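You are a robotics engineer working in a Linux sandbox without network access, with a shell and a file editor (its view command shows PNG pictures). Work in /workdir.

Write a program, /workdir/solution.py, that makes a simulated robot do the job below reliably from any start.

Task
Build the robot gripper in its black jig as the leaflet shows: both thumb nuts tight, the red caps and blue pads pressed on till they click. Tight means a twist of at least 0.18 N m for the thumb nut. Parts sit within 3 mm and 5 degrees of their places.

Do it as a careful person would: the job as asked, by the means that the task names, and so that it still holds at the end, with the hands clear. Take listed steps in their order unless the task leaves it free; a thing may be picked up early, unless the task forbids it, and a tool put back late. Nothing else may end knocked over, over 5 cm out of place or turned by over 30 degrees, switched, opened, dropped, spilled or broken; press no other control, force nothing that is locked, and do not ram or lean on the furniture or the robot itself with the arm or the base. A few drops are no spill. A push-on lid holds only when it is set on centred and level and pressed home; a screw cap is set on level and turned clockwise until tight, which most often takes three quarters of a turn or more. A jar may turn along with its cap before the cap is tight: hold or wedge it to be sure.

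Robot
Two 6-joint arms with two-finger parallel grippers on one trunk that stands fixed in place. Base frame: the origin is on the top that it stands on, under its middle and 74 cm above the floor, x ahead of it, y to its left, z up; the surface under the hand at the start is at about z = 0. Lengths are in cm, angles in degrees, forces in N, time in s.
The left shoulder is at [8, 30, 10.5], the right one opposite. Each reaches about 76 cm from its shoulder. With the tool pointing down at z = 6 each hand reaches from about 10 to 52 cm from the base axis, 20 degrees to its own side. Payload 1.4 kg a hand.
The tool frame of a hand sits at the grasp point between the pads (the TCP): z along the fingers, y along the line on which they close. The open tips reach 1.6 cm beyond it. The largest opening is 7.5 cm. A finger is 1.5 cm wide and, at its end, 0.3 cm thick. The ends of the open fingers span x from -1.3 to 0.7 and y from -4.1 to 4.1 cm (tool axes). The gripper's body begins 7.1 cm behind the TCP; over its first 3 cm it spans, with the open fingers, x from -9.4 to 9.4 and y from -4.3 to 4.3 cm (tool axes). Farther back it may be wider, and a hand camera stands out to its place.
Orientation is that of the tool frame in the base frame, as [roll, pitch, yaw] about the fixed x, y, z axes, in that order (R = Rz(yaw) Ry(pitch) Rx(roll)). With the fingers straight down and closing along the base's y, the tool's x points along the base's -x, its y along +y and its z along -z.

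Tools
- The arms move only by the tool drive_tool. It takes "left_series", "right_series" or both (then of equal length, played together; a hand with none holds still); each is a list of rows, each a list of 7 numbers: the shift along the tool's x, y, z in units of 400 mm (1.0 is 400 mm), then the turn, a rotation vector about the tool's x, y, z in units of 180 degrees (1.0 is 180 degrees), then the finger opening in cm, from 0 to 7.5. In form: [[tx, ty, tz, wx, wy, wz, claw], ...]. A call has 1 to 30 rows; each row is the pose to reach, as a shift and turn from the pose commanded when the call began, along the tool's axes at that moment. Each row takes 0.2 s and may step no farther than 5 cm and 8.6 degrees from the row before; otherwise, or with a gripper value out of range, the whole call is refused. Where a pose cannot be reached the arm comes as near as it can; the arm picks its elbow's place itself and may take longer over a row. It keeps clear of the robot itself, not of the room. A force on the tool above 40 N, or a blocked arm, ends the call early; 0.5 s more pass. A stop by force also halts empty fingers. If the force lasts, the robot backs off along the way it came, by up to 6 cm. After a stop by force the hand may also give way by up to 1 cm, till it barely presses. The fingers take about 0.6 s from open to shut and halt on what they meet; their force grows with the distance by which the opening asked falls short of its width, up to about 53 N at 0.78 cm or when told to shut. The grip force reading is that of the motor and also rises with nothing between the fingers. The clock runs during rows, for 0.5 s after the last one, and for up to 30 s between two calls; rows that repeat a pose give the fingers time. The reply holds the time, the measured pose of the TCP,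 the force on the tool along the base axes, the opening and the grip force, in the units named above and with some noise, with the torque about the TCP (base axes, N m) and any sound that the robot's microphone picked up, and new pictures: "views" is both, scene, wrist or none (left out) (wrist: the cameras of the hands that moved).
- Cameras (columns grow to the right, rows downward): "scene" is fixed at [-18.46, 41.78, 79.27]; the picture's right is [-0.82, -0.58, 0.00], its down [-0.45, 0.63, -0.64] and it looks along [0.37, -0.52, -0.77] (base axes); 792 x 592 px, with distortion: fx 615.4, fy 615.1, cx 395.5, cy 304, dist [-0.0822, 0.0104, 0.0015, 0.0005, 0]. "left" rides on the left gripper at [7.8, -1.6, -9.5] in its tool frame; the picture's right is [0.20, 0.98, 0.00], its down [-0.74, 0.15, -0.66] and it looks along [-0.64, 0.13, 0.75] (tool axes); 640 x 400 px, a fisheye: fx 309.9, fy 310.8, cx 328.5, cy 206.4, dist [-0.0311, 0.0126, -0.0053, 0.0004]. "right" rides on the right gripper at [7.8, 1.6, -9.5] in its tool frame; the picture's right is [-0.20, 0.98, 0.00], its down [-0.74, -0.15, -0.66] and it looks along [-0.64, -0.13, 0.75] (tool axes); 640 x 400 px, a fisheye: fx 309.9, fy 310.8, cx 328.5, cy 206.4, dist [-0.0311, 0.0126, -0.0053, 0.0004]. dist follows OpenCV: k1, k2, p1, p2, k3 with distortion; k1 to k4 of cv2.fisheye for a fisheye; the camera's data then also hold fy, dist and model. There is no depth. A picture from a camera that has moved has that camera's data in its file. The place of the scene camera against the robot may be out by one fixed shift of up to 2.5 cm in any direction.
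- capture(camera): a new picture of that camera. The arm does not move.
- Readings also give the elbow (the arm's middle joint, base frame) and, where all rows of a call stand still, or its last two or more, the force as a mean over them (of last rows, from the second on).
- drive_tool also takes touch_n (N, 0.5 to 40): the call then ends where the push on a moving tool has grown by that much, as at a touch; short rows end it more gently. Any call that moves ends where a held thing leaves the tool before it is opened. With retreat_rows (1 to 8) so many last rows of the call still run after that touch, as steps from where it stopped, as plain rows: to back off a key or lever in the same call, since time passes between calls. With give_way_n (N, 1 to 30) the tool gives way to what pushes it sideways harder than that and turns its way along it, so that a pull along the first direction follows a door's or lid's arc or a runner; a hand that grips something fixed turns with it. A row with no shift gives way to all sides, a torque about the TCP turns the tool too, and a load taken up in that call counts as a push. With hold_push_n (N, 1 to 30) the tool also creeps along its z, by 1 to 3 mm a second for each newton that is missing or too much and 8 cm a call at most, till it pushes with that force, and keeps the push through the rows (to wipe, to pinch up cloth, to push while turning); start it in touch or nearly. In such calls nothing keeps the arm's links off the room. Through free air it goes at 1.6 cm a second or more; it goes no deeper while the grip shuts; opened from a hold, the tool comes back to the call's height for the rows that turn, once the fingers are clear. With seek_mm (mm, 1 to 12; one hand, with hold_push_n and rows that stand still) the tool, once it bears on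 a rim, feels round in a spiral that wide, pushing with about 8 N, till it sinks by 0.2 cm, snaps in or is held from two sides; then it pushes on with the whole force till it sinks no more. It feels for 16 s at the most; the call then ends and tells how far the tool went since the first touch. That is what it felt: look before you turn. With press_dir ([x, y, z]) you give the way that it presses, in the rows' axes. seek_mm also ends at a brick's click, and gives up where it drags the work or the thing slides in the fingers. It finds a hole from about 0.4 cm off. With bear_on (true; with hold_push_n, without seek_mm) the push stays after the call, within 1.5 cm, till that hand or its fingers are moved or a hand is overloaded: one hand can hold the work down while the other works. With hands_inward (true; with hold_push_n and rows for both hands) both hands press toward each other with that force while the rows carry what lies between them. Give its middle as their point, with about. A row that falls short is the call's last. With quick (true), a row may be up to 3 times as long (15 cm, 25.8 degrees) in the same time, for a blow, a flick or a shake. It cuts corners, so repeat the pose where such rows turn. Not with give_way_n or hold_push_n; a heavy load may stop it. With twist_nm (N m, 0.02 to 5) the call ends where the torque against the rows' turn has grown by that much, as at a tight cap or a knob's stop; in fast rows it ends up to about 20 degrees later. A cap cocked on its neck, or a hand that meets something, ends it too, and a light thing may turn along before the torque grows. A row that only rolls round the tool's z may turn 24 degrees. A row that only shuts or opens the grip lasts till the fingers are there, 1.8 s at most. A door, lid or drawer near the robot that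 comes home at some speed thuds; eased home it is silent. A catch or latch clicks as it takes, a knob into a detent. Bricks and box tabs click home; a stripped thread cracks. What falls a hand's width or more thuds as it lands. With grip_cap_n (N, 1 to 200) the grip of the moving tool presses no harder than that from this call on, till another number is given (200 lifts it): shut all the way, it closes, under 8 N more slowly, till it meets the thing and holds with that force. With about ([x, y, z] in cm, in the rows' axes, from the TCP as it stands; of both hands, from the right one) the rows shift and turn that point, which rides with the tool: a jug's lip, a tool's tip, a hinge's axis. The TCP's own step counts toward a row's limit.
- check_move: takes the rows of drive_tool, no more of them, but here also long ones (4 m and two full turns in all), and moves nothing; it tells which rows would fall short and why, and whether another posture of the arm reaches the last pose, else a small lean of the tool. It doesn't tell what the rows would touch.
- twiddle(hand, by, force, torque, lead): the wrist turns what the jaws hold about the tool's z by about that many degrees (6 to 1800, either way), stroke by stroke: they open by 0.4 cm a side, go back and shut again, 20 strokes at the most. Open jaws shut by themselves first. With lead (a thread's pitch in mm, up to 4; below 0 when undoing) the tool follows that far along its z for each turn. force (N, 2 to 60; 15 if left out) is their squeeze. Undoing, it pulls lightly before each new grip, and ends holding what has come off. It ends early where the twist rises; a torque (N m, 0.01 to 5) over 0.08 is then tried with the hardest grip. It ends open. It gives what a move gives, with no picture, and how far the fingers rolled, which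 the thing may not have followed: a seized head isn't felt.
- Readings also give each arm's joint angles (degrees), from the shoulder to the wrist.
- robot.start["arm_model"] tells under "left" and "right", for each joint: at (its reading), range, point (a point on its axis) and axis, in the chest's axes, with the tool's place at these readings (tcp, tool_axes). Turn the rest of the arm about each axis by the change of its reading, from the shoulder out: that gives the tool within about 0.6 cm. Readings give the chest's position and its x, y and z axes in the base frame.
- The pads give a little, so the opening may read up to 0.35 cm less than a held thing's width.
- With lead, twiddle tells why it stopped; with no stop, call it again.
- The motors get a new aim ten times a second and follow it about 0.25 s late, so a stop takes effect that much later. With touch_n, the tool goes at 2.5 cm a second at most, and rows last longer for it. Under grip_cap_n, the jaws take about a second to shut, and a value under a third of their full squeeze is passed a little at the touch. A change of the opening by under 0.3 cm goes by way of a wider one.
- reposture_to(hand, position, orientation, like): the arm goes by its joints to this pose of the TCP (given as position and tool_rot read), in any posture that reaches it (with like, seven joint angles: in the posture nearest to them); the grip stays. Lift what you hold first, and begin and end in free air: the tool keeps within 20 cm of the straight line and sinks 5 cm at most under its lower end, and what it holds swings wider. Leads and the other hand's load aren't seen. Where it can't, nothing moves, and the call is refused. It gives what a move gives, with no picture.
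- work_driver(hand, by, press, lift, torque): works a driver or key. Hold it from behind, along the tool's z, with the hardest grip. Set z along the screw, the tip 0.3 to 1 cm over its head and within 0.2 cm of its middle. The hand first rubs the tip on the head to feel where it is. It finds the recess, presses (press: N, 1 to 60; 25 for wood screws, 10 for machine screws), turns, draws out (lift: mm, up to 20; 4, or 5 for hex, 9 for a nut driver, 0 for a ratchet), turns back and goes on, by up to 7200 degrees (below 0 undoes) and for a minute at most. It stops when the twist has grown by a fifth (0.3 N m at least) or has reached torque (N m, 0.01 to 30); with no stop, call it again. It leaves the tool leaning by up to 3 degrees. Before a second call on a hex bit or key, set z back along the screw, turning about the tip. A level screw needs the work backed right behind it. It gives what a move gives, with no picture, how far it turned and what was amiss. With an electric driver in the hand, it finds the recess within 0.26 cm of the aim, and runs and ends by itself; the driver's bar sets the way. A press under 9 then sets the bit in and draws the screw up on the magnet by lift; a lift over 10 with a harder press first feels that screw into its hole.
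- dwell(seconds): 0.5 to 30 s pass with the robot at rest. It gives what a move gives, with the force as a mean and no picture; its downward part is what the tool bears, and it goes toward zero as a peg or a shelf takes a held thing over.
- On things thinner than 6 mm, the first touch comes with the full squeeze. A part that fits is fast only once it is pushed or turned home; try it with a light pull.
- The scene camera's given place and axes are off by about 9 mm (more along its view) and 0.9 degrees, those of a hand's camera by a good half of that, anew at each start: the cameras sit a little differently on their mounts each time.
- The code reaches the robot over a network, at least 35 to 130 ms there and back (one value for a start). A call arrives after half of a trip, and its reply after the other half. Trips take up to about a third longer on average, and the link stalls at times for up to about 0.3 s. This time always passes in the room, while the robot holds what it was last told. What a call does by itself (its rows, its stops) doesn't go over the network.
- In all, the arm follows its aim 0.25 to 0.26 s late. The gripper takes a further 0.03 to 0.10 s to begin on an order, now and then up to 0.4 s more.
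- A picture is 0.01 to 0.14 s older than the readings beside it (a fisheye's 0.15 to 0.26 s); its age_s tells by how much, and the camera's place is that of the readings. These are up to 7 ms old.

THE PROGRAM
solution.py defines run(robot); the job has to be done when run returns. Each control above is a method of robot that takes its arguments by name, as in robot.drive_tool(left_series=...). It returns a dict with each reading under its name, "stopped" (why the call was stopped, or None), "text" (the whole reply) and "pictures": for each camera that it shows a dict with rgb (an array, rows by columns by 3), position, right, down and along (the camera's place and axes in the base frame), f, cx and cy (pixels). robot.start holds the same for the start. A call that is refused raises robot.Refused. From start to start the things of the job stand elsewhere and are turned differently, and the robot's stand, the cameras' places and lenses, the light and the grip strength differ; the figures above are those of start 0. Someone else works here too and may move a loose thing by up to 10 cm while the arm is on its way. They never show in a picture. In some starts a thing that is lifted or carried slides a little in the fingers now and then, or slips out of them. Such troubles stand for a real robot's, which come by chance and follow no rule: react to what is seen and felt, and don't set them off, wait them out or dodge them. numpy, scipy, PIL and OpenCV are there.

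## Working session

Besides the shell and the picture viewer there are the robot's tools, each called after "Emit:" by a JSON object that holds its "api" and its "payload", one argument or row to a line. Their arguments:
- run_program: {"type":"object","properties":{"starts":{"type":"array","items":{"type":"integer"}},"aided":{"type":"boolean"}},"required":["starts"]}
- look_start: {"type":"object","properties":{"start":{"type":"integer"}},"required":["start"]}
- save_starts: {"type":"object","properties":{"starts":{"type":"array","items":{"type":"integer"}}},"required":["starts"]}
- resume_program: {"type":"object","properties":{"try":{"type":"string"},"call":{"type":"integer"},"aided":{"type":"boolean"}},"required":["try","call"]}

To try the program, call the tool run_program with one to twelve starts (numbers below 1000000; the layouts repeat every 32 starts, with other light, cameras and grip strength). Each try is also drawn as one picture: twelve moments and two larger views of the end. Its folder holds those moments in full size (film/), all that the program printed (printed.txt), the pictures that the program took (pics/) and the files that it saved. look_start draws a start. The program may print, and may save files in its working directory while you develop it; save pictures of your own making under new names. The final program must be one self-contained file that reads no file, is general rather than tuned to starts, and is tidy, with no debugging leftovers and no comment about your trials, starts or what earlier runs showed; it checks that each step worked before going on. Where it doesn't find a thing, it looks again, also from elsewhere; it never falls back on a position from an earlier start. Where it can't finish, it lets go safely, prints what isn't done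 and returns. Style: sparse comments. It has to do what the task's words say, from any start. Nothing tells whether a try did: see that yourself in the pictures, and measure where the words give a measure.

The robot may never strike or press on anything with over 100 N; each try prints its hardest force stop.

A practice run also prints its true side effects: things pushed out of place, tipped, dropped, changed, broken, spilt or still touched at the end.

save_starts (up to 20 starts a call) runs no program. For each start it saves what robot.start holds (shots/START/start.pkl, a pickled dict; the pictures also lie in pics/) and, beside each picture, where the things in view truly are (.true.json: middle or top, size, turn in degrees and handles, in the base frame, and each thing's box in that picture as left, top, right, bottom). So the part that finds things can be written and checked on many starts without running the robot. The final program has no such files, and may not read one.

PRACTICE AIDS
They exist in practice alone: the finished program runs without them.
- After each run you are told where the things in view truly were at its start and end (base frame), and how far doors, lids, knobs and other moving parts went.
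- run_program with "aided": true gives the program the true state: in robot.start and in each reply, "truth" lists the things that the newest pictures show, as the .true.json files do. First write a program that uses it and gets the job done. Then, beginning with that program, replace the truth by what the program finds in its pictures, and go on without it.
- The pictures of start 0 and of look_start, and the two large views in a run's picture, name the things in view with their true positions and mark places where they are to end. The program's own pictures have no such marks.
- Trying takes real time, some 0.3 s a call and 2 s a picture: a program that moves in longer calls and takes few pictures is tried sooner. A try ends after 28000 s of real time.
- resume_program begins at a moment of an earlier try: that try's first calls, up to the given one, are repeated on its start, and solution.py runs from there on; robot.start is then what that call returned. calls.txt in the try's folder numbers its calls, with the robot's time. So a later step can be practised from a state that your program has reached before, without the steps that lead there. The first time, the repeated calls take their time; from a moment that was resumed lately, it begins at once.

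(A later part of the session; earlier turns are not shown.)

```bash
cd /workdir; cat src/g_find.py src/h_scout.py
```

```text
# ---------------------------------------------------------------- looking

def lock_on(picture, shape, poses, reach, blockers=(), every=2):
    """The best of these poses once each has been slid over the picture, and its score."""
    best = 0.0, poses[0]
    for pose in poses:
        trace = Trace(picture, shape, pose, blockers, every)
        if len(trace.p) > 4:
            step, score = trace.slide(reach)
            if score > best[0]:
                best = score, panned(picture, pose, trace.uv.mean(0), step)
    return best


def spot_jig(picture, slop):
    """The jig's pose in the robot's base frame, from a camera whose axes are off by up to `slop` degrees."""
    cell, shape = 0.6, SHAPES["jig"]
    xy = np.stack(np.meshgrid(np.arange(-35, 85, cell), np.arange(-70, 70, cell)), -1)
    points = apply(inv(picture.given), np.dstack([xy, np.full(xy.shape[:2], JIG[2, 3])]))
    uv = picture.lens.project(points)
    shown = picture.shows(uv) & (points[..., 2] > 1)
    light = sample(cv2.GaussianBlur(picture.colour[..., 0], (0, 0), 1), uv)
    dark = (np.clip((0.5 - light / np.percentile(light[shown], 70)) / 0.15, -1, 1) * shown).astype(np.float32)
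    patch, scores = np.stack(np.meshgrid(*[np.arange(-28, 29) * cell] * 2), -1), []
    for yaw in range(0, 180, 6):
        outside = (abs(patch @ turn(2, yaw)[:2, :2]) - (9.5, 10.7)).max(-1)
        plate, ring = outside < 0, (outside > 0.3) & (outside < 2.5)
        scores.append(cv2.filter2D(dark, -1, plate / plate.sum() - ring / ring.sum(), borderType=cv2.BORDER_CONSTANT))
    scores = np.array(scores)
    peaks = np.argwhere((scores == ndimage.maximum_filter(scores, (5, 9, 9), mode="wrap")) & (scores > 0.5))
    best = 0.0, None
    for k, row, column in sorted(peaks, key=lambda i: -scores[tuple(i)])[:6]:
        for flip in (0, 180):
            pose = inv(picture.given) @ flat(*xy[row, column], 6 * k + flip) @ JIG
            tries = [pose @ flat(0, 0, a, z) for a in np.arange(-3 - slop, 4 + slop, 3) for z in np.arange(-slop, slop + 1, 3) / 2]
            pose = lock_on(picture, shape, tries, 12 + 4 * slop, every=3)[1]
            fit = Fit(picture, shape, pose, sure(2, 2, 1.5, 1 + slop, 1 + slop, 5), reaches=(5 + slop, 5, 3, 2))
            score = fit.support * fit.seen / fit.trace.whole
            if score > best[0]:
                best = score, picture.given @ fit.pose
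    return best


# A part's colour against the table's, as log(red / green) and log(blue / green).
TINTS = {"table": (0, 0), "grey": (-0.04, 0.15), "cap": (1.0, -0.04), "link": (0.6, -0.9), "nut": (0.17, -0.65),
         "pad": (-0.95, 0.55), "cover": (-0.48, 0.53)}
# Each kind's tint, its area from above and the turn after which it looks the same.
LOOKS = {"palm": ("grey", 62, 360), "left finger": ("grey", 18, 360), "right finger": ("grey", 18, 360),
         "rack": ("grey", 52, 180), "cover": ("cover", 56, 360), "link": ("link", 11.5, 180),
         "pad": ("pad", 4.5, 180), "nut": ("nut", 5, 0), "cap": ("cap", 1.8, 0)}
CELL = 0.25


def on_table(pose):
    return flat(*pose[:2, 3], yaw_of(pose))


def find_leaflet(picture, camera, blockers=()):
    """The leaflet's best-fitting place behind the jig."""
    shape, back, best = SHAPES["leaflet"], inv(camera), Thing("leaflet", np.eye(4))
    steps = np.stack(np.meshgrid(np.arange(-5, 5, 0.35), np.arange(-4, 4, 0.35), [0.0]), -1).reshape(-1, 1, 3)
    for x in (-6, 4):
        for yaw in np.arange(-6, 7, 1.5):
            pose = flat(x, 19, yaw)
            trace = Trace(picture, shape, back @ pose, blockers, 3)
            if trace.weight.sum() < 0.3 * trace.whole:
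                break
            scores = trace.scores(picture.lens.project(apply(back, apply(pose, trace.p) + steps)))
            if scores.max() > best.quality:
                best = Thing("leaflet", shift(*steps[scores.argmax(), 0]) @ pose, scores.max())
    return best


class View:
    """A hand camera's picture, with the arm's state when it was taken."""

    def __init__(self, arm):
        self.arm, self.cal, self.bench = arm, arm.cal, arm.bench
        self.picture = Picture(arm.reply["pictures"][arm.name])
        self.state, self.jaws = (arm.index, arm.q, arm.lash), jaw_shape(round(arm.width, 1))

    @property
    def camera(self):
        return self.cal.tool(*self.state) @ self.arm.mount

    def blockers(self, things=(), margin=0.12):
        back, held = inv(self.camera), self.arm.held
        found = [(self.jaws, inv(self.arm.mount), 0.15)] + [(t.shape, back @ t.pose, margin) for t in things]
        return found + ([(held.shape, inv(self.arm.mount) @ held.pose, 0.2)] if held else [])

    def prior(self, seen, *sigmas):
        return np.linalg.inv(self.cal.doubt(*self.state, seen) + np.diag(np.square(sigmas)))

    def learn_jaws(self):
        pose = inv(self.arm.mount)
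        tries = [pose @ flat(0, 0, a) @ shift(-0.64 * d, 0, 0.75 * d) for a in (-2, 0, 2) for d in (-1, -0.5, 0, 0.5, 1)]
        start = lock_on(self.picture, self.jaws, tries, 45)[1]
        fit = Fit(self.picture, self.jaws, start, sure(0.6, 0.6, 0.6, 2, 2, 2), reaches=(12, 6, 3, 2), mean=pose)
        if fit.support > 0.6:
            self.cal.learn("jaws", *self.state, fit)
        return fit.support > 0.6

    def learn_jig(self):
        shape, pose = SHAPES["jig"], inv(self.camera) @ JIG
        blockers, start = self.blockers(self.bench.built, 0.3), pose
        spread = np.sqrt(np.diag(self.cal.doubt(*self.state, pose)))
        if spread[:2].max() > 0.2:
            yaws, lifts = np.arange(-int(spread[5]), int(spread[5]) + 1) * 2.5, np.arange(-int(spread[2] * 2), int(spread[2] * 2) + 1)
            start = lock_on(self.picture, shape, [pose @ flat(0, 0, a, z) for a in yaws for z in lifts], 60, blockers, 3)[1]
        reaches = (12, 8, 5, 3) if spread[:2].max() > 0.2 else (6, 3)
        fit = Fit(self.picture, shape, start, self.prior(pose, *[0.1] * 6) / 4, blockers, reaches, pose)
        if fit.support < 0.68 or fit.seen < 90:
            return None
        self.cal.learn("jig", *self.state, fit)
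        return fit

    def table_map(self):
        """The table from above: each cell's place, and its tint's number or -1 where it is not seen."""
        (x0, y0), (x1, y1) = self.bench.FREE
        cells = np.stack(np.meshgrid(np.arange(x0, x1, CELL), np.arange(y0, y1, CELL), [0.7]), -1)[:, :, 0]
        coarse = cells[2::4, 2::4]
        shown = self.arm.sees(self.state[1], coarse.reshape(-1, 3), self.picture).reshape(coarse.shape[:2])
        shown = np.kron(shown, np.ones((4, 4))) > 0
        tints = np.full(shown.shape, -1)
        if shown.sum() > 1000:
            rgb = sample(cv2.GaussianBlur(self.picture.rgb, (0, 0), 1.0), self.picture.lens.project(apply(inv(self.camera), cells[shown])))
            logs = np.log(rgb + np.float32(8))
            chroma = logs[:, ::2] - logs[:, 1:2]
            chroma -= np.median(chroma[(logs[:, 1] > np.percentile(logs[:, 1], 80) - 0.7) & (chroma[:, 1] < np.percentile(chroma[:, 1], 70))], 0)
            tints[shown] = cdist(chroma * (1, 0.7), np.array(list(TINTS.values())) * (1, 0.7)).argmin(1)
        return cells, tints

    def fit_loose(self, kind, pose, others=(), reaches=(5, 3, 2)):
        """A part refined from about this pose on the table, or None."""
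        shape, seen = SHAPES[kind], inv(self.camera) @ pose
        prior = self.prior(seen, 1, 1, 0.03, 0.2, 0.2, 12 if LOOKS[kind][2] else 0.1)
        fit = Fit(self.picture, shape, seen, prior, self.blockers(others), reaches)
        if fit.support < 0.55 or fit.seen < 0.35 * fit.trace.whole:
            return None
        share = min(1.0, fit.seen / Trace(self.picture, shape, fit.pose).weight.sum(), 1.6 * fit.seen / fit.trace.whole)
        thing = Thing(kind, on_table(self.camera @ fit.pose), fit.support * share ** 0.5 - norm(fit.pose[:3, 3]) / 200)
        thing.fit = fit
        return thing

    def search(self, kind, spot, axis=None):
        """The best fit of this kind of part near a spot on the table, at any turn or along an axis."""
        shape, back, period = SHAPES[kind], inv(self.camera), LOOKS[kind][2]
        yaws = np.arange(0, period or 1, 8.0 if shape.radius > 3 else 15.0)
        if axis is not None:
            yaws = [a + axis + b for a in range(0, period, 180) for b in np.arange(-16, 17, 4)]
        reach = int(np.clip((0.5 + shape.radius / 3) * self.picture.lens.f[0] / norm(apply(back, spot)), 5, 45))
        blockers, tries = self.blockers(), []
        for yaw in yaws:
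            pose = flat(*spot[:2], yaw) @ shift(*-shape.points[:, :2].mean(0))
            trace = Trace(self.picture, shape, back @ pose, blockers, 2 if shape.radius > 3 else 1)
            if trace.weight.sum() > 0.25 * trace.whole:
                step, score = trace.slide(reach)
                centre = apply(pose, shape.centre)
                ray = self.camera[:3, :3] @ self.picture.lens.rays(self.picture.lens.project(apply(back, centre)) + step)
                moved = self.camera[:3, 3] + ray * (centre[2] - self.camera[2, 3]) / ray[2]
                tries.append((score, shift(*moved - centre) @ pose))
        fits = [self.fit_loose(kind, pose) for _, pose in sorted(tries, key=lambda t: -t[0])[:4]]
        return max(filter(None, fits), key=lambda t: t.quality, default=None)

    def blobs(self, cells, tints):
        """Patches that are not table: the kinds each may be, its middle, and its axis if it has one."""
        for number, tint in list(enumerate(TINTS))[1:]:
            mask = cv2.morphologyEx(np.uint8(tints == number), cv2.MORPH_CLOSE, np.ones((3, 3)))
            mask = cv2.morphologyEx(mask, cv2.MORPH_OPEN, np.ones((3, 3)))
            labels, count = ndimage.label(cv2.dilate(mask, np.ones((3, 3))))
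            for label in range(1, count + 1):
                points = cells[(labels == label) & (mask > 0)]
                kinds = [kind for kind, (t, area, _) in LOOKS.items() if t == tint and 0.35 < len(points) * CELL ** 2 / area < 2 + 3 / area ** 0.5]
                if kinds:
                    sizes, axes = np.linalg.eigh(np.cov(points[:, :2].T))
                    yield kinds, points.mean(0), deg(np.arctan2(axes[1, 1], axes[0, 1])) if sizes[1] > 3.5 * sizes[0] else None

    def find_parts(self):
        """Brings the list of loose parts up to date with this picture."""
        cells, tints = self.table_map()
        loose = self.bench.loose
        for thing in list(loose):
            under = tints[norm(cells[..., :2] - apply(thing.pose, thing.shape.points.mean(0))[:2], axis=-1) < 1.6]
            if thing.kind in LOOKS and (under == 0).all():
                loose.remove(thing)
        for kinds, spot, axis in self.blobs(cells, tints):
            best = max((t for t in loose if t.kind in kinds and norm(t.centre - spot) < 1 + t.shape.radius / 3),
                       key=lambda t: t.quality, default=None)
            if best and best.quality > 0.75 - norm(spot - self.camera[:3, 3]) / 200:
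                best = self.fit_loose(best.kind, best.pose)
            else:
                best = None
            if best is None:
                found = [self.search(kind, spot, {"link": axis and axis + 90, "rack": axis, "cover": axis}.get(kind)) for kind in kinds]
                best = max(filter(None, found), key=lambda t: t.quality, default=None)
            if best and best.quality > 0.4:
                self.note(best)

    def note(self, thing, surely=False):
        """Enters a part in the list, unless a better sighting claims its place and is not belied here."""
        rivals = [t for t in self.bench.loose if t.kind in LOOKS and norm(t.centre - thing.centre) < 9
                  and (norm(t.centre - thing.centre) < 1 or self.bench.gap(thing.shape, thing.pose, [t]) < -0.2)]
        if thing.fit.support > 0.7 and thing.fit.seen > 80 and thing.quality > 0.55:
            self.cal.learn(thing.kind, *self.state, thing.fit)
        for rival in () if surely else rivals:
            if rival.quality > thing.quality and (thing.quality < 0.55 or self.fit_loose(rival.kind, rival.pose)):
                return
        self.bench.loose[:] = [t for t in self.bench.loose if t not in rivals] + [thing]
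        if thing.kind == "rack" and (surely or thing.quality > 0.5):
            self.bench.fill_rack(thing)


# ---------------------------------------------------------------- getting to know the bench

FOLDED = -20, 100, 80


class Scout:
    """Finds the jig, calibrates the arms on it and keeps track of the loose parts."""

    def __init__(self, robot):
        self.robot, self.cal, self.bench = robot, Calibration(), Bench()
        self.arms = [Arm(robot, i, self.cal, self.bench) for i in (0, 1)]
        self.arms[0].other, self.arms[1].other = self.arms[::-1]
        self.rng, self.last_seen = np.random.default_rng(1), np.zeros(3)

    def find_jig(self):
        """Looks with the scene camera, then with the hands drawn in, sweeping them round."""
        pictures = [Picture(self.robot.start["pictures"]["scene"])]
        for swing in (0, 25, 50, -25, None):
            for picture in pictures:
                score, pose = spot_jig(picture, 6 * picture.lens.fisheye)
                if score > 0.42:
                    self.cal.expect_jig(pose)
                    return self.note_leaflet(find_leaflet(picture, JIG @ inv(pose) @ picture.given))
            if swing is None:
                raise Trouble("the jig is nowhere to be seen")
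            pictures = []
            for arm in self.arms:
                side = np.sign(arm.chain.base[1])
                arm.play([np.array([arm.rest[0] - side * swing, *FOLDED, 0, -40 * side])], look=True)
                pictures.append(View(arm).picture)
            pictures.insert(0, Picture(self.robot.capture(camera="scene")["pictures"]["scene"]))

    def viewpoints(self, arm, targets, distances, count, floor=ALOFT, pitches=(-35, 25)):
        """Clear tool poses whose camera looks at one of the targets."""
        found, around = [], arm.surroundings()
        sight = arm.mount[:3, :3] @ (0, -0.24, 0.97)
        for _ in range(40 * count):
            tool = tool_pose((0, 0, 0), self.rng.uniform(-180, 180), self.rng.uniform(*pitches), self.rng.uniform(-14, 14))
            target = targets[self.rng.integers(len(targets))]
            tool[:3, 3] = target - tool[:3, :3] @ (arm.mount[:3, 3] + sight * self.rng.uniform(*distances))
            q = arm.solve(tool, 6) if tool[2, 3] > floor else None
            if q is not None and (arm.room(q, OPEN, None, around) >= np.array([4, floor])).all():
                found.append((tool, q))
                if len(found) == count:
                    break
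        return found

    def choose_rest(self, arm):
        """A folded posture, as far from the parts and the other arm as the room allows."""
        around, best = arm.surroundings(), -np.inf
        for azimuth in np.arange(arm.chain.low[0] + 8, arm.chain.high[0] - 7, 12):
            q = np.array([azimuth, *FOLDED, 0, 0]) - self.cal.own(arm.index)[:6]
            hand = self.cal.tool(arm.index, q, 0 * q)[:2, 3]
            score = min(norm(hand), 45) + min(norm(hand - arm.other.foot[:2]), 65) - 0.08 * abs(azimuth)
            if arm.room(q, OPEN, None, around)[0] > 4 and score > best:
                best, arm.rest = score, q

    def park(self, arm):
        if not arm.resting:
            arm.travel(self.cal.tool(arm.index, arm.rest, arm.lash))

    def calibrate(self, arm):
        arm.drive([arm.reading] * 2, OPEN, look=True)
        knows_jaws, learnt, visited, views = View(arm).learn_jaws(), 0, [arm.q], []
        targets = np.c_[self.rng.uniform(-4, 4, (30, 2)), np.zeros(30)]
        for attempt in range(14):
            floor = (10.5, 9, 8, ALOFT + 0.5)[min(learnt, 3)]
            options = (self.viewpoints(arm, targets, (19, 32), 16, floor)
                       or self.viewpoints(arm, targets, (25, 48), 16, floor, (-10, 40)))
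            if not options or learnt == 9:
                break
            novelty = [norm((np.array(visited) - q) * (1, 1, 1, 1, 2, 0.5), axis=1).min() - 0.1 * abs(q - arm.q).max()
                       for _, q in options]
            view = self.look(arm, options[int(np.argmax(novelty))][0])
            if view:
                visited.append(arm.q)
                knows_jaws = view.learn_jaws() if not knows_jaws or learnt in (2, 6) else True
                learnt += view.learn_jig() is not None
                if learnt > 2:
                    self.take_in(view)
                    views.append(view)
        return views

    def look(self, arm, tool):
        try:
            arm.travel(tool, OPEN, look=True)
        except Trouble:
            return None
        return View(arm)

    def take_in(self, view):
        if self.bench.leaflet.quality < 0.5:
            self.note_leaflet(find_leaflet(view.picture, view.camera, view.blockers()))
        view.find_parts()

    def note_leaflet(self, leaflet):
        if leaflet.quality > max(0.38, self.bench.leaflet.quality):
            self.bench.leaflet = leaflet

    def table_cells(self):
        (x0, y0), (x1, y1) = self.bench.FREE
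        cells = np.stack(np.meshgrid(np.arange(x0 + 2, x1, 3), np.arange(y0 + 2, y1, 3), [0.7]), -1).reshape(-1, 3)
        robot = np.array([self.cal.stand[:3, 3], *(arm.foot for arm in self.arms)])
        return cells[(self.bench.distance(cells) > 0.8) & (cdist(cells[:, :2], robot[:, :2]).min(1) > 6)
                     & (self.bench.jig.shape.distance(cells - (0, 0, 1)) > 0.5)]

    def survey(self, arm, cells, weights, done, most=10):
        """Looks at the table's cells, the weightiest first, until `done`."""
        for _ in range(most):
            urge = weights.copy()
            for thing in self.bench.loose:
                urge[norm(cells - thing.centre, axis=1) < 3] *= 1 + 30 * (thing.quality <= 0.52)
            within = urge * (norm(cells - arm.foot, axis=1) < 78)
            if done() or within.sum() < 0.1:
                return
            targets = cells[self.rng.choice(len(cells), 40, p=within / within.sum())]
            options = self.viewpoints(arm, targets, (20, 38), 30, pitches=(-35, 35))
            sights = [arm.sees(q, cells, self.lens_picture) for _, q in options]
            gains = [urge @ s / (1 + abs(q - arm.q).max() / 400) for s, (_, q) in zip(sights, options)]
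            if not options or max(gains) < 0.04 * urge.sum():
                return
            k = int(np.argmax(gains))
            view = self.look(arm, options[k][0])
            weights *= 1 - sights[k] * (1 if view else 0.5)
            if view:
                self.take_in(view)

    def missing(self, wanted):
        return [kind for kind in set(wanted) if wanted.count(kind) > sum(t.kind == kind and t.quality > 0.52 for t in self.bench.loose)]

    def get_ready(self, wanted):
        self.find_jig()
        self.lens_picture = Picture(self.robot.start["pictures"]["left"])
        far, near = sorted(self.arms, key=lambda arm: -norm(arm.foot[:2]))
        self.choose_rest(far)
        self.choose_rest(near)
        cells = self.table_cells()
        weights = np.ones(len(cells))
        for arm in (far, near):
            self.park(arm.other)
            for view in self.calibrate(arm):
                weights *= 1 - 0.8 * arm.sees(view.state[1], cells, view.picture)
            self.survey(arm, cells, weights, lambda: not self.missing(wanted), 8)
```

```bash
cd /workdir; cat src/i_grasp.py src/j_build.py devsrc/log.py exp/e6.py; cat rp.py
```

```text
# ---------------------------------------------------------------- choosing grasps

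# Where a part is held: the spots, the hand's yaw there (None for any), its width, the fingertips' height.
FINGER_GRIP = ((0, 2.5), (0, 3.2)), 90, 1.6, 0.3
GRIPS = {"palm": (((2.3, 0), (-2.3, 0)), 0, 4.97, 0.65), "left finger": FINGER_GRIP, "right finger": FINGER_GRIP,
         "pin": (((0, 0),), None, 0.8, 2.0), "link": (((0, 0), (0, 1.3), (0, -1.3)), 90, 1.56, 0.18),
         "cover": (((0, 0), (2.5, 0), (-2.5, 0)), 0, 4.97, 0.18), "nut": (((0, 0),), None, 2.52, 0.65),
         "pad": (((0, 0),), 90, 1.5, 0.7), "cap": (((0, 0),), None, 1.47, 0.3)}
HOVER = 3.5


class Grasp:
    """The tool's pose in a part's frame, and how wide the jaws stand to take it and to leave it."""

    def __init__(self, kind, spot, yaw, pitch):
        _, _, self.width, tips = GRIPS[kind]
        touch = tips + 0.35 * np.cos(rad(pitch)) + 0.6 * abs(np.sin(rad(pitch)))
        self.kind, self.pitch = kind, pitch
        self.tool = tool_pose((*spot, touch), yaw, pitch) @ shift(z=0.35 - TIP)
        self.wide, self.free = self.width + 1.3, self.width + 0.7
        self.cost = abs(pitch) / 10 + (pitch > 20) + 0.3 * norm(np.subtract(spot, GRIPS[kind][0][0])) * (kind != "palm")


@lru_cache(None)
def grasps(kind):
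    spots, yaw = GRIPS[kind][:2]
    yaws = [0] if yaw is None else [yaw, yaw + 180]
    found = [Grasp(kind, s, a, pitch) for s in spots for a in yaws for pitch in (0, -8, 8, -15, 15, 22, 30)]
    return sorted(found, key=lambda g: g.cost)


def twins(kind, pose):
    """The poses in which a part looks the same as at this one."""
    step = 15 if GRIPS[kind][1] is None else LOOKS[kind][2]
    return [pose @ turn(2, a) for a in range(0, 360, step)]


def strain(arm, tool, opening, but=(), rise=HOVER):
    """How awkward it is for the arm to come down to this pose; None if it cannot."""
    q, above = arm.solve(tool, 3), arm.solve(shift(z=rise) @ tool, 3)
    if q is None or above is None:
        return None
    around, balls = arm.surroundings(arm.other.rest), arm.balls(q, opening)[12:25]
    room = min(arm.room(joints, opening, None, around)[0] for joints in (q, above))
    room = min(room, 1 + (balls[:, 2] - balls[:, 3]).min())
    others = arm.bench.near(tool[:3, 3], 14, but)
    for thing in others:
        room = min(room, 1 + (thing.shape.distance(apply(inv(thing.pose), balls[:, :3])) - balls[:, 3]).min())
    if room < 1.2:
        return None
    gap = arm.bench.gap(jaw_shape(round(opening, 1)), tool, others)
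    if gap < 0.08:
        return None
    return 8 / min(arm.chain.slack(q), arm.chain.slack(above)) + 1.5 / min(room, 4) + 0.15 / min(gap, 0.8) + abs(q[4]) / 30


def best_twin(arm, grasp, pose, opening, but=(), rise=HOVER):
    """The least strain with which this grasp reaches the part at this pose, and the part's twin for it."""
    options = [(strain(arm, twin @ grasp.tool, opening, but, rise), twin) for twin in twins(grasp.kind, pose)]
    return min((o for o in options if o[0] is not None), key=lambda o: o[0], default=None)


# ---------------------------------------------------------------- handling parts

GIVE = 0.09    # how far the arm yields to each newton


def nearest_twin(kind, pose, like):
    if GRIPS[kind][1] is None:
        return pose @ turn(2, yaw_of(like) - yaw_of(pose))
    return min(twins(kind, pose), key=lambda twin: abs(wrap(yaw_of(twin) - yaw_of(like))))


def lowest_tip(arm):
    return apply(arm.tool, [(x, y * arm.width, TIP) for x in (-0.6, 0.6) for y in (-0.5, 0.5)])[:, 2].min()


class Handler(Scout):
    """Fetches parts, by way of a free spot on the table where no single grasp will do."""

    def stock(self, kind):
        return [t for t in self.bench.loose if t.kind == kind]

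    def direct_ways(self, things, seat):
        """Ways to carry one of these things straight to its seat: cost, arm, grasp and thing."""
        ways = []
        for grasp in grasps(things[0].kind):
            if ways and min(ways)[0] < grasp.cost + 1.5 or grasp.kind == "nut" and grasp.pitch:
                continue
            for arm in self.arms:
                put = best_twin(arm, grasp, seat, grasp.free)
                for thing in things if put else ():
                    pick = best_twin(arm, grasp, thing.pose, grasp.wide, [thing])
                    if pick:
                        ways.append((pick[0] + 2 * put[0] + grasp.cost + arm.resting / 2, len(ways), arm, grasp, thing))
        return sorted(ways)

    def sight(self, view, thing):
        """Finds a thing anew under the hovering hand, and trims the arm to the table there."""
        if thing.kind == "pin":
            return self.sight_pin(view, thing)
        self.last_seen = spot = apply(thing.pose, thing.shape.points.mean(0))
        view.find_parts()
        kinds = ("left finger", "right finger") if "finger" in thing.kind else (thing.kind,)
        seen = max(filter(None, (view.search(kind, spot) for kind in kinds)), key=lambda t: t.quality, default=None)
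        self.bench.loose[:] = [t for t in self.bench.loose if t is not thing]
        if seen is None or seen.quality < 0.48:
            raise Trouble("the %s is not where it was" % thing.kind)
        view.note(seen, surely=True)
        if seen.kind != thing.kind:
            raise Trouble("that was the other finger")
        view.arm.trim = seen.pose @ inv(view.camera @ seen.fit.pose)
        return seen

    def sight_pin(self, view, pin):
        racks, pins = self.stock("rack"), self.stock("pin")
        self.bench.loose[:] = [t for t in self.bench.loose if t not in pins]
        rack = self.sight(view, max(racks, key=lambda t: t.quality))
        pin = min(self.stock("pin"), key=lambda t: norm(t.pose[:3, 3] - pin.pose[:3, 3]))
        camera = view.arm.trim @ view.camera
        fit = Fit(view.picture, pin.shape, inv(camera) @ pin.pose, sure(0.08, 0.08, 0.03, 1, 1, 0.1),
                  view.blockers()[:1] + [(rack.shape, rack.fit.pose, -0.02)], (5, 3))
        print(" rack %.2f pin %.2f %.0f" % (rack.quality, fit.support, fit.seen), to_vec(inv(pin.pose) @ camera @ fit.pose), end="")
        if fit.support < 0.45:
            self.bench.emptied.append(pin.pose[:3, 3])
            self.bench.fill_rack(rack)
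            raise Trouble("that slot of the rack is empty")
        pin.pose = flat(*apply(camera @ fit.pose, (0, 0, 2.4))[:2], 0, pin.pose[2, 3])
        return pin

    def look_for(self, kind):
        """Searches round the place where a part was last seen, then everywhere."""
        cells = self.table_cells()
        wanted = ["rack" if kind == "pin" else kind]
        for reach in (13, 200):
            weights = 1.0 * (norm(cells - self.last_seen, axis=1) < reach)
            for arm in sorted(self.arms, key=lambda a: norm(a.foot - self.last_seen) + 15 * a.resting):
                if self.missing(wanted):
                    self.park(arm.other)
                    self.survey(arm, cells, weights, lambda: not self.missing(wanted))
            if self.stock(kind):
                return
        self.bench.emptied.clear()
        raise Trouble("no %s is to be found" % kind)

    def pick(self, arm, grasp, thing):
        self.park(arm.other)
        pose = best_twin(arm, grasp, thing.pose, grasp.wide, [thing])[1]
        arm.travel(shift(z=HOVER) @ pose @ grasp.tool, grasp.wide, look=True)
        thing = self.sight(View(arm), thing)
        was, pose = pose, nearest_twin(thing.kind, thing.pose, pose)
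        tool = pose @ grasp.tool
        if norm(to_vec(inv(was) @ pose) / (1, 1, 1, 8, 8, 8)) > 1.2 or strain(arm, tool, grasp.wide, [thing], 2) is None:
            raise Trouble("the %s has shifted" % thing.kind)
        arm.settle(shift(z=1.6) @ tool, 0.12)
        if thing.kind != "pin":
            arm.move(shift(z=0.5 - GRIPS[thing.kind][3]) @ tool)
            arm.press(3)
            print(" touch %.2f" % lowest_tip(arm), end="")
            if abs(lowest_tip(arm)) > 0.55:
                arm.rise(HOVER)
                raise Trouble("a fingertip landed on something")
            arm.trim = shift(z=-lowest_tip(arm)) @ arm.trim
            arm.rise(3 * GIVE + 0.1)
        arm.settle(tool, 0.1, 4)
        before = arm.tool
        arm.grip(0)
        print(" width %.2f" % arm.width, "off", to_vec(inv(tool) @ before), "shut", to_vec(inv(before) @ arm.tool)[:3])
        if not -0.45 < arm.width - grasp.width < 0.2:
            arm.grip(grasp.wide)
            arm.rise(HOVER)
            raise Trouble("the jaws missed the %s" % thing.kind)
        slip = to_vec(inv(tool) @ before)
        arm.held = Thing(thing.kind, inv(grasp.tool @ from_vec(slip * (1, 0, 1, 0, 1, 0))))
        self.bench.loose.remove(thing)
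        self.bench.emptied += [thing.pose[:3, 3]] * (thing.kind == "pin")
        arm.rise(2.5)

    def feel_held(self, view):
        """Refines the held part's pose in the hand."""
        arm, held = view.arm, view.arm.held
        seen = inv(arm.mount) @ held.pose
        slack = carried(np.eye(4), held.pose)
        prior = np.linalg.inv(slack @ np.diag(np.square([0.15, 0.04, 0.12, 0.6, 2.0, 0.6])) @ slack.T)
        fit = Fit(view.picture, held.shape, seen, prior, view.blockers()[:1], (8, 5, 3, 2))
        print(" held %.2f %.0f" % (fit.support, fit.seen), to_vec(arm.mount @ fit.pose @ inv(held.pose)), end="")
        held.pose = arm.mount @ fit.pose

    def put_down(self, arm, grasp, pose):
        held = arm.held
        arm.travel(shift(z=2) @ pose @ inv(held.pose))
        arm.move(shift(z=0.6) @ pose @ inv(held.pose))
        arm.press(3)
        arm.rise(2 * GIVE)
        self.bench.loose.append(Thing(held.kind, on_table(arm.tool @ held.pose), 0.55))
        self.let_go(arm, grasp.wide)

    def let_go(self, arm, opening, look=False):
        arm.held = None
        arm.grip(opening)
        arm.rise(HOVER + 0.3, look=look)

    def relay(self, things, seat):
        """Moves one of these things to a spot from which it can be carried straight to its seat."""
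        kind = things[0].kind
        picks = [(pick[0] + grasp.cost, n, m, arm, grasp, thing) for n, grasp in enumerate(grasps(kind)) for m, arm in enumerate(self.arms)
                 for thing in things for pick in [best_twin(arm, grasp, thing.pose, grasp.wide, [thing])] if pick]
        cells = self.table_cells()
        for *_, arm, grasp, thing in sorted(picks, key=lambda p: p[0])[:6]:
            others = [t for t in self.bench.loose if t is not thing] + [self.bench.jig]
            free = np.min([t.shape.distance(apply(inv(t.pose), cells)) for t in others] + [self.bench.distance(cells) - 6], 0)
            best = None
            spots = cells[free > min(thing.shape.radius, 4.5) + 1.5]
            order = np.argsort(abs(norm(spots[:, None, :2] - [a.foot[:2] for a in self.arms], axis=2) - 28).max(1) + self.rng.uniform(0, 12, len(spots)))
            for spot in spots[order][:60]:
                pose = flat(*spot[:2], self.rng.uniform(0, 360)) @ shift(*-thing.shape.centre[:2])
                put = self.bench.gap(thing.shape, pose, others) > 1.5 and best_twin(arm, grasp, pose, grasp.wide, [thing])
                ways = put and self.direct_ways([Thing(kind, pose)], seat)
                if ways and (best is None or put[0] + ways[0][0] < best[0]):
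                    best = put[0] + ways[0][0], put[1]
                if best and best[0] < 5:
                    break
            if best:
                self.pick(arm, grasp, thing)
                return self.put_down(arm, grasp, best[1])
        raise Trouble("the %s cannot be reached" % kind)

    def fetch(self, kind, seat):
        if not self.stock(kind):
            self.look_for(kind)
        ways = self.direct_ways(self.stock(kind), seat)
        if not ways:
            self.relay(self.stock(kind), seat)
            ways = self.direct_ways(self.stock(kind), seat)
        _, _, arm, grasp, thing = ways[0]
        print(kind, arm.name, grasp.pitch, end="")
        self.pick(arm, grasp, thing)
        return arm, grasp


# ---------------------------------------------------------------- the job

# How far above its seat a part first meets what it goes onto.
ENTRY = {"palm": 0.6, "left finger": 0.85, "right finger": 0.85, "pin": 1.0, "link": 2.3, "cover": 1.65,
         "nut": 0.85, "pad": 1.3, "cap": 0.9}
STEPS = ([("palm", 0), ("left finger", 0), ("right finger", 0)] + [(kind, n) for kind, count in
         (("pin", 4), ("link", 4), ("cover", 1), ("nut", 2), ("pad", 2), ("cap", 4)) for n in range(count)])


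class Builder(Handler):
    def part(self, kind):
        return next(t for t in self.bench.built if t.kind == kind)

    def post(self, n):
        finger = self.part(("right finger", "left finger")[n % 2])
        return finger.pose @ shift(*both(POSTS)[n])

    def seat(self, kind, n):
        """Where the nth part of a kind belongs, given how the earlier ones lie."""
        if kind == "palm":
            return JIG @ shift(0, PALM_Y)
        if "finger" in kind:
            return JIG @ shift(*both([KNUCKLE])[kind == "left finger"])
        palm = self.part("palm").pose
        if kind == "link":
            a, b = apply(palm, (*both(HOLES)[n], 1.4)), self.post(n)[:3, 3]
            return flat(*(a + b)[:2] / 2, deg(np.arctan2(*(b - a)[1::-1])) - 90, a[2])
        return {"pin": lambda: palm @ shift(*both(HOLES)[n], 0.4), "cover": lambda: palm @ shift(z=2.45),
                "nut": lambda: palm @ shift(*both([STUD])[n], 3.25), "pad": lambda: self.post(n) @ shift(0, BLADE_Y, 0.55),
                "cap": lambda: self.post(n) @ shift(z=2.4)}[kind]()

    def sight_jig(self, view):
        fit = view.learn_jig()
        print(" jig %.2f %.0f" % (fit.support, fit.seen) if fit else " nojig", end="")
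        if fit:
            view.arm.trim = JIG @ inv(view.camera @ fit.pose)
            print(to_vec(view.arm.trim)[:3], end="")

    def refit(self, view, thing, mean=None, loose=1.0):
        back = inv(view.arm.trim @ view.camera)
        others = [t for t in self.bench.built if t is not thing]
        return Fit(view.picture, thing.shape, back @ thing.pose, sure(*loose * np.array([0.08, 0.08, 0.04, 0.3, 0.3, 0.8])),
                   view.blockers(others, 0.05), (6, 3, 2))

    def install(self, kind, n):
        arm, grasp = self.fetch(kind, self.seat(kind, n))
        held, entry = arm.held, ENTRY[kind]
        like = best_twin(arm, grasp, self.seat(kind, n), grasp.free)[1]
        arm.travel(shift(z=entry + 1.5) @ like @ inv(held.pose), look=True)
        view = View(arm)
        self.feel_held(view)
        self.sight_jig(view)
        seat = nearest_twin(kind, self.seat(kind, n), like)
        ok = arm.settle(shift(z=entry + 0.3) @ seat @ inv(held.pose), 0.04, 8)
        rel = lambda: to_vec(inv(seat) @ arm.tool @ held.pose)
        print("\n  settle", ok, rel(), end="")
        stop = arm.press(5, 10)
        print(" press", rel(), stop, [l for l in arm.reply["text"].split("\n") if "sound" in l or "click" in l], end="")
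        if rel()[2] > 0.25:
            stop = arm.press(10, 10, seek_mm=4)
            print("\n  seek", rel(), stop, arm.reply["text"].split("\n")[0], end="")
        arm.rise(4 * GIVE)
        thing = Thing(kind, seat)
        self.let_go(arm, grasp.free, look=True)
        view = View(arm)
        self.sight_jig(view)
        fit = self.refit(view, thing, loose=2)
        print(" check %.2f %.0f" % (fit.support, fit.seen), to_vec(inv(seat) @ arm.trim @ view.camera @ fit.pose))
        pose = arm.trim @ view.camera @ fit.pose
        thing.pose = flat(*pose[:2, 3], yaw_of(pose), seat[2, 3])
        self.bench.built.append(thing)


# ================================================================ dev harness
import pickle, time, traceback, os
LOG = dict(calls=[], fits=[], views=[], notes=[])
class Tap:
    def __init__(s, robot):
        s.robot, s.start, s.Refused, s.n = robot, robot.start, robot.Refused, 0
    def __getattr__(s, name):
        def call(**kw):
            t = time.time(); r = getattr(s.robot, name)(**kw); s.n += 1
            for cam, p in (r.get("pictures") or {}).items(): p["tag"] = (s.n, cam)
            LOG["calls"].append((s.n, name, kw, {k: v for k, v in r.items() if k != "pictures"}, time.time() - t))
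            return r
        return call
_pi, _fi, _vi = Picture.__init__, Fit.__init__, View.__init__
def pinit(s, p): _pi(s, p); s.tag = p.get("tag", (0, None))
def finit(s, picture, shape, pose, *a, **k):
    _fi(s, picture, shape, pose, *a, **k)
    t = s.trace; kind = next((n for n, x in SHAPES.items() if x is shape), "jaws")
    w = t.match(t.moved(s.pose), 0.8)[1] if hasattr(t, "offsets") else np.zeros(len(t.p))
    LOG["fits"].append((picture.tag, kind, s.pose, s.support, s.seen, t.pixels(s.pose).astype(np.float32), w.astype(np.float16)))
def vinit(s, arm):
    _vi(s, arm); LOG["views"].append((s.picture.tag, s.state, arm.width, s.cal.x.copy(), arm.held and (arm.held.kind, arm.held.pose)))
Picture.__init__, Fit.__init__, View.__init__ = pinit, finit, vinit
np.set_printoptions(precision=2, suppress=True, linewidth=200)
def harness(robot, body):
    tap = Tap(robot); t0 = time.time()
    try: body(tap)
    except Exception: print(traceback.format_exc()[-900:])
    print("calls", tap.n, "cpu %.0f real %.0f" % (time.process_time(), time.time() - t0), "sim", LOG["calls"] and LOG["calls"][-1][3].get("time"))
    pickle.dump(LOG, open("log.pkl", "wb"))

Thing.__getstate__ = lambda t: {k: v for k, v in t.__dict__.items() if k not in ("fit", "shape")}
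def _tset(t, d): t.__dict__.update(d); t.shape = SHAPES[t.kind]
Thing.__setstate__ = _tset
Arm.__getstate__ = lambda a: {k: v for k, v in a.__dict__.items() if k not in ("robot", "reply")}
Scout.__getstate__ = lambda a: {k: v for k, v in a.__dict__.items() if k not in ("robot",)}
import sys, io, types
class _P(pickle.Pickler):
    def persistent_id(s, o): return o.__name__ if isinstance(o, type) and globals().get(o.__name__) is o and o.__module__ == __name__ else None
class _U(pickle.Unpickler):
    def persistent_load(s, n): return globals()[n]
def checkpoint(s, name=""):
    n = s.robot.n + getattr(s, "n0", 0); s.n_at = n
    pic, s.lens_picture = s.lens_picture, Picture.__new__(Picture); s.lens_picture.lens = pic.lens
    _P(open("ck_%d.pkl" % n, "wb")).dump(s); s.lens_picture = pic
    LOG["notes"].append((n, "ck", name)); LOG["x"], LOG["cov"], LOG["leaflet"] = s.cal.x, s.cal.cov, s.bench.leaflet.pose
def restore(robot, cls):
    if robot.start["time"] == 0: return None
    s = _U(open(open("/workdir/resume.txt").read().strip(), "rb")).load(); s.__class__ = cls
    s.robot, s.n0 = robot, s.n_at
    for a in s.arms: a.robot = robot; a.note(robot.start)
    return s
WANTED=["palm","left finger","right finger","rack","cover"]+["link"]*4+["nut","pad"]*2+["cap"]*4
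UPTO=12
def body(robot):
    s=restore(robot,Builder)
    if s is None:
        s=Builder(robot);s.get_ready(WANTED);checkpoint(s)
    if not hasattr(s.bench,'emptied'): s.bench.emptied=[]; s.bench.fill_rack(s.stock('rack')[0])
    for kind,n in STEPS[len(s.bench.built):UPTO]:
        for attempt in range(3):
            try: s.install(kind,n);checkpoint(s,kind);break
            except Trouble as t: print('TROUBLE',t)
        else: return
def run(robot): harness(robot,body)
from geom import *
import pickle,json,glob,os,time,sys
np.set_printoptions(precision=2,suppress=True,linewidth=200)
def loadpic(fn):
    d=json.load(open(fn[:-4]+'.json')); d['rgb']=cv2.imread(fn)[:,:,::-1].copy(); return d
class Run:
    def __init__(s,name):
        s.dir=name if os.path.isdir(name) else sorted(glob.glob(f'/workdir/runs/{name}'))[-1]
        s.log=pickle.load(open(s.dir+'/log.pkl','rb'))
        files=sorted((f for f in glob.glob(s.dir+'/pics/*.png') if not os.path.basename(f).startswith('000')),key=lambda f:int(os.path.basename(f).split('_')[0]))
        s.files={}
        tags=[]
        for n,name,kw,r,t in s.log['calls']:
            if name=='capture': tags.append((n,kw['camera']))
            elif kw.get('views')=='wrist': tags+= [(n,h) for h in ('left','right') if h+'_series' in kw]
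        assert len(tags)==len(files),(len(tags),len(files))
        s.files=dict(zip(tags,files)); s.calls={c[0]:c for c in s.log['calls']}
    def pic(s,tag): return loadpic(s.files[tag])
    def scout(s):
        class R: pass
        r=R(); r.start=dict(s.log['calls'][0][3]); r.start['pictures']={c:loadpic(f'{s.dir}/pics/000_{c}.png') for c in ('scene','left','right')}
        sc=Scout(r); sc.cal.adopt(s.log['x']); sc.cal.cov=s.log['cov']; sc.cal.prior=np.linalg.inv(sc.cal.cov); sc.cal.mean=sc.cal.x.copy(); return sc
    def view(s,sc,k):
        tag,state,width,x,held=s.log['views'][k]
        arm=sc.arms[state[0]]; rep=dict(s.calls[tag[0]][3]); rep['pictures']={tag[1]:s.pic(tag)}
        arm.note(rep); arm.other.note(rep); arm.lash=state[2]; arm.held=held and Thing(*held)
        v=View(arm); v.tag=tag; return v
def sheet(ims,cols,fn='v/a.png'):
    H=max(i.shape[0] for i in ims);W=max(i.shape[1] for i in ims)
    ims=[cv2.copyMakeBorder(np.ascontiguousarray(i),0,H-i.shape[0],0,W-i.shape[1],0) for i in ims]
    while len(ims)%cols: ims.append(np.zeros_like(ims[0]))
    cv2.imwrite(fn,np.vstack([np.hstack(ims[i:i+cols]) for i in range(0,len(ims),cols)])[:,:,::-1])
import geom
Thing.__setstate__=lambda t,d:(t.__dict__.update(d),setattr(t,'shape',SHAPES[t.kind])) and None
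class _U(pickle.Unpickler):
    def persistent_load(s,n): return getattr(geom,n,None) or geom.Scout
def cks(name):
    d=sorted(glob.glob(f'/workdir/runs/{name}'))[-1]
    return sorted(glob.glob(d+'/ck_*.pkl'),key=lambda f:int(f.split('_')[-1][:-4]))
def ck(name,k=0): return _U(open(cks(name)[k],'rb')).load()
WANTED=["palm","left finger","right finger","rack","cover"]+["link"]*4+["nut","pad"]*2+["cap"]*4
```

Emit:
{"api": "resume_program", "payload": {
  "try": "011_start0",
  "call": 80
}}

```text
start 0: the program ran to its end; ended at 520 s after 195 calls; force stops 0; side effects: none; picture: runs/012_start0/film.png
truly, at the start (base frame, cm): gripper palm middle [9.4, 13.1, 2.1], turned 44.0 degrees; left gripper finger middle [26.4, 23.7, 1.7], turned 3.0 degrees; right gripper finger middle [39.2, 14.1, 1.7], turned 82.0 degrees; pivot pin middle [32.9, -21.0, 2.1], turned -89.0 degrees; finger link middle [41.7, -19.3, 0.5], turned -41.0 degrees; pivot pin middle [32.9, -24.6, 2.1], turned -89.0 degrees; finger link middle [48.0, -30.5, 0.5], turned 68.0 degrees; pivot pin middle [33.0, -28.2, 2.1], turned -89.0 degrees; finger link middle [12.6, -20.8, 0.5], turned -104.0 degrees; pivot pin middle [33.0, -31.8, 2.1], turned -89.0 degrees; finger link middle [20.8, -35.2, 0.5], turned -111.0 degrees; palm cover middle [26.6, 5.0, 0.4], turned 176.0 degrees; finger pad middle [24.0, -51.0, 1.0], turned -54.0 degrees; pin cap middle [25.7, -43.9, 0.7], turned -43.0 degrees; pin cap middle [29.8, -38.9, 0.7], turned 17.0 degrees; thumb nut middle [29.9, 14.8, 0.8], turned 170.0 degrees
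truly, at the end (base frame, cm): gripper palm middle [22.2, -9.0, 2.9], turned -90.0 degrees; left gripper finger middle [32.7, -3.7, 2.5], turned -90.0 degrees; right gripper finger middle [32.6, -14.3, 2.5], turned -90.0 degrees; pivot pin middle [22.8, -4.3, 2.8], turned -58.0 degrees; finger link middle [27.0, -6.3, 2.7], turned -70.0 degrees; pivot pin middle [22.9, -13.8, 2.8], turned -11.0 degrees; finger link middle [48.0, -30.5, 0.5], turned 68.0 degrees; pivot pin middle [24.1, -7.4, 2.8], turned -33.0 degrees; finger link middle [26.8, -11.6, 3.8], turned -110.0 degrees; pivot pin middle [24.0, -10.5, 2.8], turned -33.0 degrees; finger link middle [25.8, -14.8, 2.7], turned -110.0 degrees; palm cover middle [26.6, 5.0, 0.4], turned 176.0 degrees; finger pad middle [24.0, -51.0, 1.0], turned -54.0 degrees; pin cap middle [25.7, -43.9, 0.7], turned -43.0 degrees; pin cap middle [29.8, -38.9, 0.7], turned 17.0 degrees; thumb nut middle [29.9, 14.8, 0.8], turned 170.0 degrees
.19 -0.08] press [-0.01 -0.08 -0.13  0.24  0.1  -0.13] None [] jig 0.85 306[-0.    0.02 -0.02] check 0.61 15 [ 0.02  0.08 -0.    0.09 -0.01 -0.02]
pin right 0 rack 0.57 pin 0.72 15 [-0.01  0.   -0.    0.08 -0.12  0.  ] width 0.66 off [-0.03 -0.01  0.11 -0.   -0.12  0.27] shut [ 0.01 -0.05  0.12]
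 held 0.69 9 [-0.09 -0.   -0.04  0.   -0.36  0.  ] jig 0.85 245[ 0.02 -0.03  0.  ]
  settle True [-0.03 -0.01  1.25  0.    0.02 -0.05] press [ 0.01  0.04 -0.17  0.09 -0.07 -0.02] None [] jig 0.85 275[-0.   -0.02  0.  ] check 0.54 16 [-0.08 -0.07 -0.01 -0.03 -0.04 -0.02]
pin right 0 rack 0.48 pin 0.78 15 [ 0.01  0.01 -0.   -0.12  0.12  0.  ] width 0.66 off [ 0.05 -0.13  0.1   0.26 -0.02 -0.09] shut [-0.02  0.08 -0.  ]
 held 0.43 9 [-0.03 -0.01 -0.02  0.17 -0.27  0.  ] jig 0.85 335[ 0.04 -0.01 -0.02]
  settle True [ 0.   -0.04  1.2  -0.24  0.04  0.13] press [-0.02  0.03 -0.16 -0.04  0.04  0.17] None [] jig 0.85 342[-0.02  0.01 -0.01] check 0.61 16 [-0.12  0.01 -0.02 -0.12 -0.07 -0.03]
link right 0 touch -0.03 width 1.52 off [-0.06 -0.05 -0.11 -0.13 -0.11  0.15] shut [-0.01  0.02  0.  ]
 held 0.43 79 [-0.05  0.01  0.04  0.   -1.64  0.96] jig 0.85 259[-0.08 -0.13  0.03]
  settle False [ 0.   -0.16  2.36 -0.18 -0.27  0.35] press [-0.01 -0.16  2.28 -0.09 -0.18  0.34] None []
  seek [-0.08 -0.39  1.43 -0.82  0.16  0.38] stopped in row 10 (right hand): it sank and bears again, or is held from two sides; the commanded pose is now the measured one time: 444.6 jig 0.85 259[-0.04 -0.03  0.02] check 0.70 89 [ 0.11  0.11  0.08  0.1   0.4  -0.37]
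link right 15 touch -0.05 width 1.52 off [-0.01 -0.01  0.11 -0.05 -0.1   0.03] shut [0.06 0.03 0.02]
 held 0.78 61 [-0.04 -0.01 -0.09 -0.05 -0.2  -0.06] jig 0.84 179[-0.02 -0.02  0.  ]
  settle True [-0.04  0.    2.59  0.2   0.02 -0.05] press [-0.04 -0.05  0.21  0.31  0.03 -0.1 ] None [] jig 0.84 181[-0.03 -0.02  0.02] check 0.83 83 [ 0.   -0.02  0.02  0.29 -0.06 -0.25]
link right -8 touch 0.01 width 1.52 off [ 0.04  0.02  0.15 -0.13  0.01 -0.1 ] shut [ 0.02  0.01 -0.01]
 held 0.75 81 [ 0.07  0.01  0.2   0.52 -4.97  0.43] jig 0.85 217[-0.1   0.01  0.03]
  settle True [ 0.01 -0.01  2.64  0.01  0.11 -0.07] press [-0.04 -0.05  0.43  0.01  0.3  -0.02] None []
  seek [-0.15 -0.03  0.02 -0.41  2.68 -0.96] None time: 516.5 jig 0.81 255[-0.03  0.01  0.02] check 0.83 77 [ 0.08 -0.07  0.   -0.03  0.12 -0.26]
TROUBLE the link cannot be reached
TROUBLE the link cannot be reached
TROUBLE the link cannot be reached
calls 195 cpu 22 real 225 sim 520.0
```

```bash
cd /workdir; cat runs/012_start0/printed.txt; ls runs/012_start0 runs/012_start0/film
```

```text
right finger right -15TROUBLE the right finger is not where it was
 touch -0.02 width 1.56 off [-0.02  0.01 -0.03  0.1  -0.01 -0.07] shut [-0.03  0.01 -0.  ]
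right finger right 0 touch 0.01 width 1.56 off [ 0.08 -0.01 -0.03  0.08  0.01  0.02] shut [0.02 0.01 0.  ]
 held 0.67 196 [-0.03  0.01 -0.07 -0.25  0.12  0.13] jig 0.85 197[ 0.04 -0.04  0.02]
  settle False [0.01 0.01 1.1  0.03 0.03 0.1 ] press [-0.02  0.01  0.04  0.43  0.23  0.11] None [] jig 0.68 326[ 0.01 -0.    0.01] check 0.75 228 [ 0.   -0.01 -0.02  0.33 -0.51  0.3 ]
pin right 0 rack 0.67 pin 0.67 15 [-0.02 -0.   -0.    0.15 -0.18 -0.  ] width 0.66 off [-0.04 -0.05  0.11  0.26 -0.07 -0.05] shut [-0.    0.02  0.01]
 held 0.53 10 [-0.06 -0.01 -0.03  0.14 -0.19  0.  ] jig 0.85 254[ 0.02 -0.03 -0.02]
  settle False [-0.   -0.06  1.3   0.18 -0.15  0.03] press [-0.02 -0.04 -0.13  0.37 -0.09  0.04] None [] jig 0.85 260[ 0.02 -0.01 -0.01] check 0.50 16 [-0.08  0.   -0.01 -0.07 -0.05  0.01]
pin right 0 rack 0.64 pin 0.73 15 [-0.01  0.01 -0.    0.01 -0.12 -0.  ] width 0.66 off [-0.05 -0.01 -0.09 -0.1  -0.06  0.22] shut [-0.01  0.01  0.02]
 held 0.59 11 [-0.04 -0.02 -0.03  0.26 -0.12 -0.  ] jig 0.85 314[ 0.02 -0.01  0.  ]
  settle False [ 0.01  0.    1.32  0.05  0.19 -0.08] press [-0.01 -0.08 -0.13  0.24  0.1  -0.13] None [] jig 0.85 306[-0.    0.02 -0.02] check 0.61 15 [ 0.02  0.08 -0.    0.09 -0.01 -0.02]
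pin right 0 rack 0.57 pin 0.72 15 [-0.01  0.   -0.    0.08 -0.12  0.  ] width 0.66 off [-0.03 -0.01  0.11 -0.   -0.12  0.27] shut [ 0.01 -0.05  0.12]
 held 0.69 9 [-0.09 -0.   -0.04  0.   -0.36  0.  ] jig 0.85 245[ 0.02 -0.03  0.  ]
  settle True [-0.03 -0.01  1.25  0.    0.02 -0.05] press [ 0.01  0.04 -0.17  0.09 -0.07 -0.02] None [] jig 0.85 275[-0.   -0.02  0.  ] check 0.54 16 [-0.08 -0.07 -0.01 -0.03 -0.04 -0.02]
pin right 0 rack 0.48 pin 0.78 15 [ 0.01  0.01 -0.   -0.12  0.12  0.  ] width 0.66 off [ 0.05 -0.13  0.1   0.26 -0.02 -0.09] shut [-0.02  0.08 -0.  ]
 held 0.43 9 [-0.03 -0.01 -0.02  0.17 -0.27  0.  ] jig 0.85 335[ 0.04 -0.01 -0.02]
  settle True [ 0.   -0.04  1.2  -0.24  0.04  0.13] press [-0.02  0.03 -0.16 -0.04  0.04  0.17] None [] jig 0.85 342[-0.02  0.01 -0.01] check 0.61 16 [-0.12  0.01 -0.02 -0.12 -0.07 -0.03]
link right 0 touch -0.03 width 1.52 off [-0.06 -0.05 -0.11 -0.13 -0.11  0.15] shut [-0.01  0.02  0.  ]
 held 0.43 79 [-0.05  0.01  0.04  0.   -1.64  0.96] jig 0.85 259[-0.08 -0.13  0.03]
  settle False [ 0.   -0.16  2.36 -0.18 -0.27  0.35] press [-0.01 -0.16  2.28 -0.09 -0.18  0.34] None []
  seek [-0.08 -0.39  1.43 -0.82  0.16  0.38] stopped in row 10 (right hand): it sank and bears again, or is held from two sides; the commanded pose is now the measured one time: 444.6 jig 0.85 259[-0.04 -0.03  0.02] check 0.70 89 [ 0.11  0.11  0.08  0.1   0.4  -0.37]
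link right 15 touch -0.05 width 1.52 off [-0.01 -0.01  0.11 -0.05 -0.1   0.03] shut [0.06 0.03 0.02]
 held 0.78 61 [-0.04 -0.01 -0.09 -0.05 -0.2  -0.06] jig 0.84 179[-0.02 -0.02  0.  ]
  settle True [-0.04  0.    2.59  0.2   0.02 -0.05] press [-0.04 -0.05  0.21  0.31  0.03 -0.1 ] None [] jig 0.84 181[-0.03 -0.02  0.02] check 0.83 83 [ 0.   -0.02  0.02  0.29 -0.06 -0.25]
link right -8 touch 0.01 width 1.52 off [ 0.04  0.02  0.15 -0.13  0.01 -0.1 ] shut [ 0.02  0.01 -0.01]
 held 0.75 81 [ 0.07  0.01  0.2   0.52 -4.97  0.43] jig 0.85 217[-0.1   0.01  0.03]
  settle True [ 0.01 -0.01  2.64  0.01  0.11 -0.07] press [-0.04 -0.05  0.43  0.01  0.3  -0.02] None []
  seek [-0.15 -0.03  0.02 -0.41  2.68 -0.96] None time: 516.5 jig 0.81 255[-0.03  0.01  0.02] check 0.83 77 [ 0.08 -0.07  0.   -0.03  0.12 -0.26]
TROUBLE the link cannot be reached
TROUBLE the link cannot be reached
TROUBLE the link cannot be reached
calls 195 cpu 22 real 225 sim 520.0
runs/012_start0:
calls.txt
ck_131.pkl
ck_152.pkl
ck_170.pkl
ck_186.pkl
ck_206.pkl
ck_230.pkl
ck_253.pkl
ck_275.pkl
film
film.png
log.pkl
pics
printed.txt
solution.py

runs/012_start0/film:
00_145s.png
01_163s.png
02_183s.png
03_206s.png
04_233s.png
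05_265s.png
06_319s.png
07_355s.png
08_397s.png
09_442s.png
10_491s.png
11_520s.png
```

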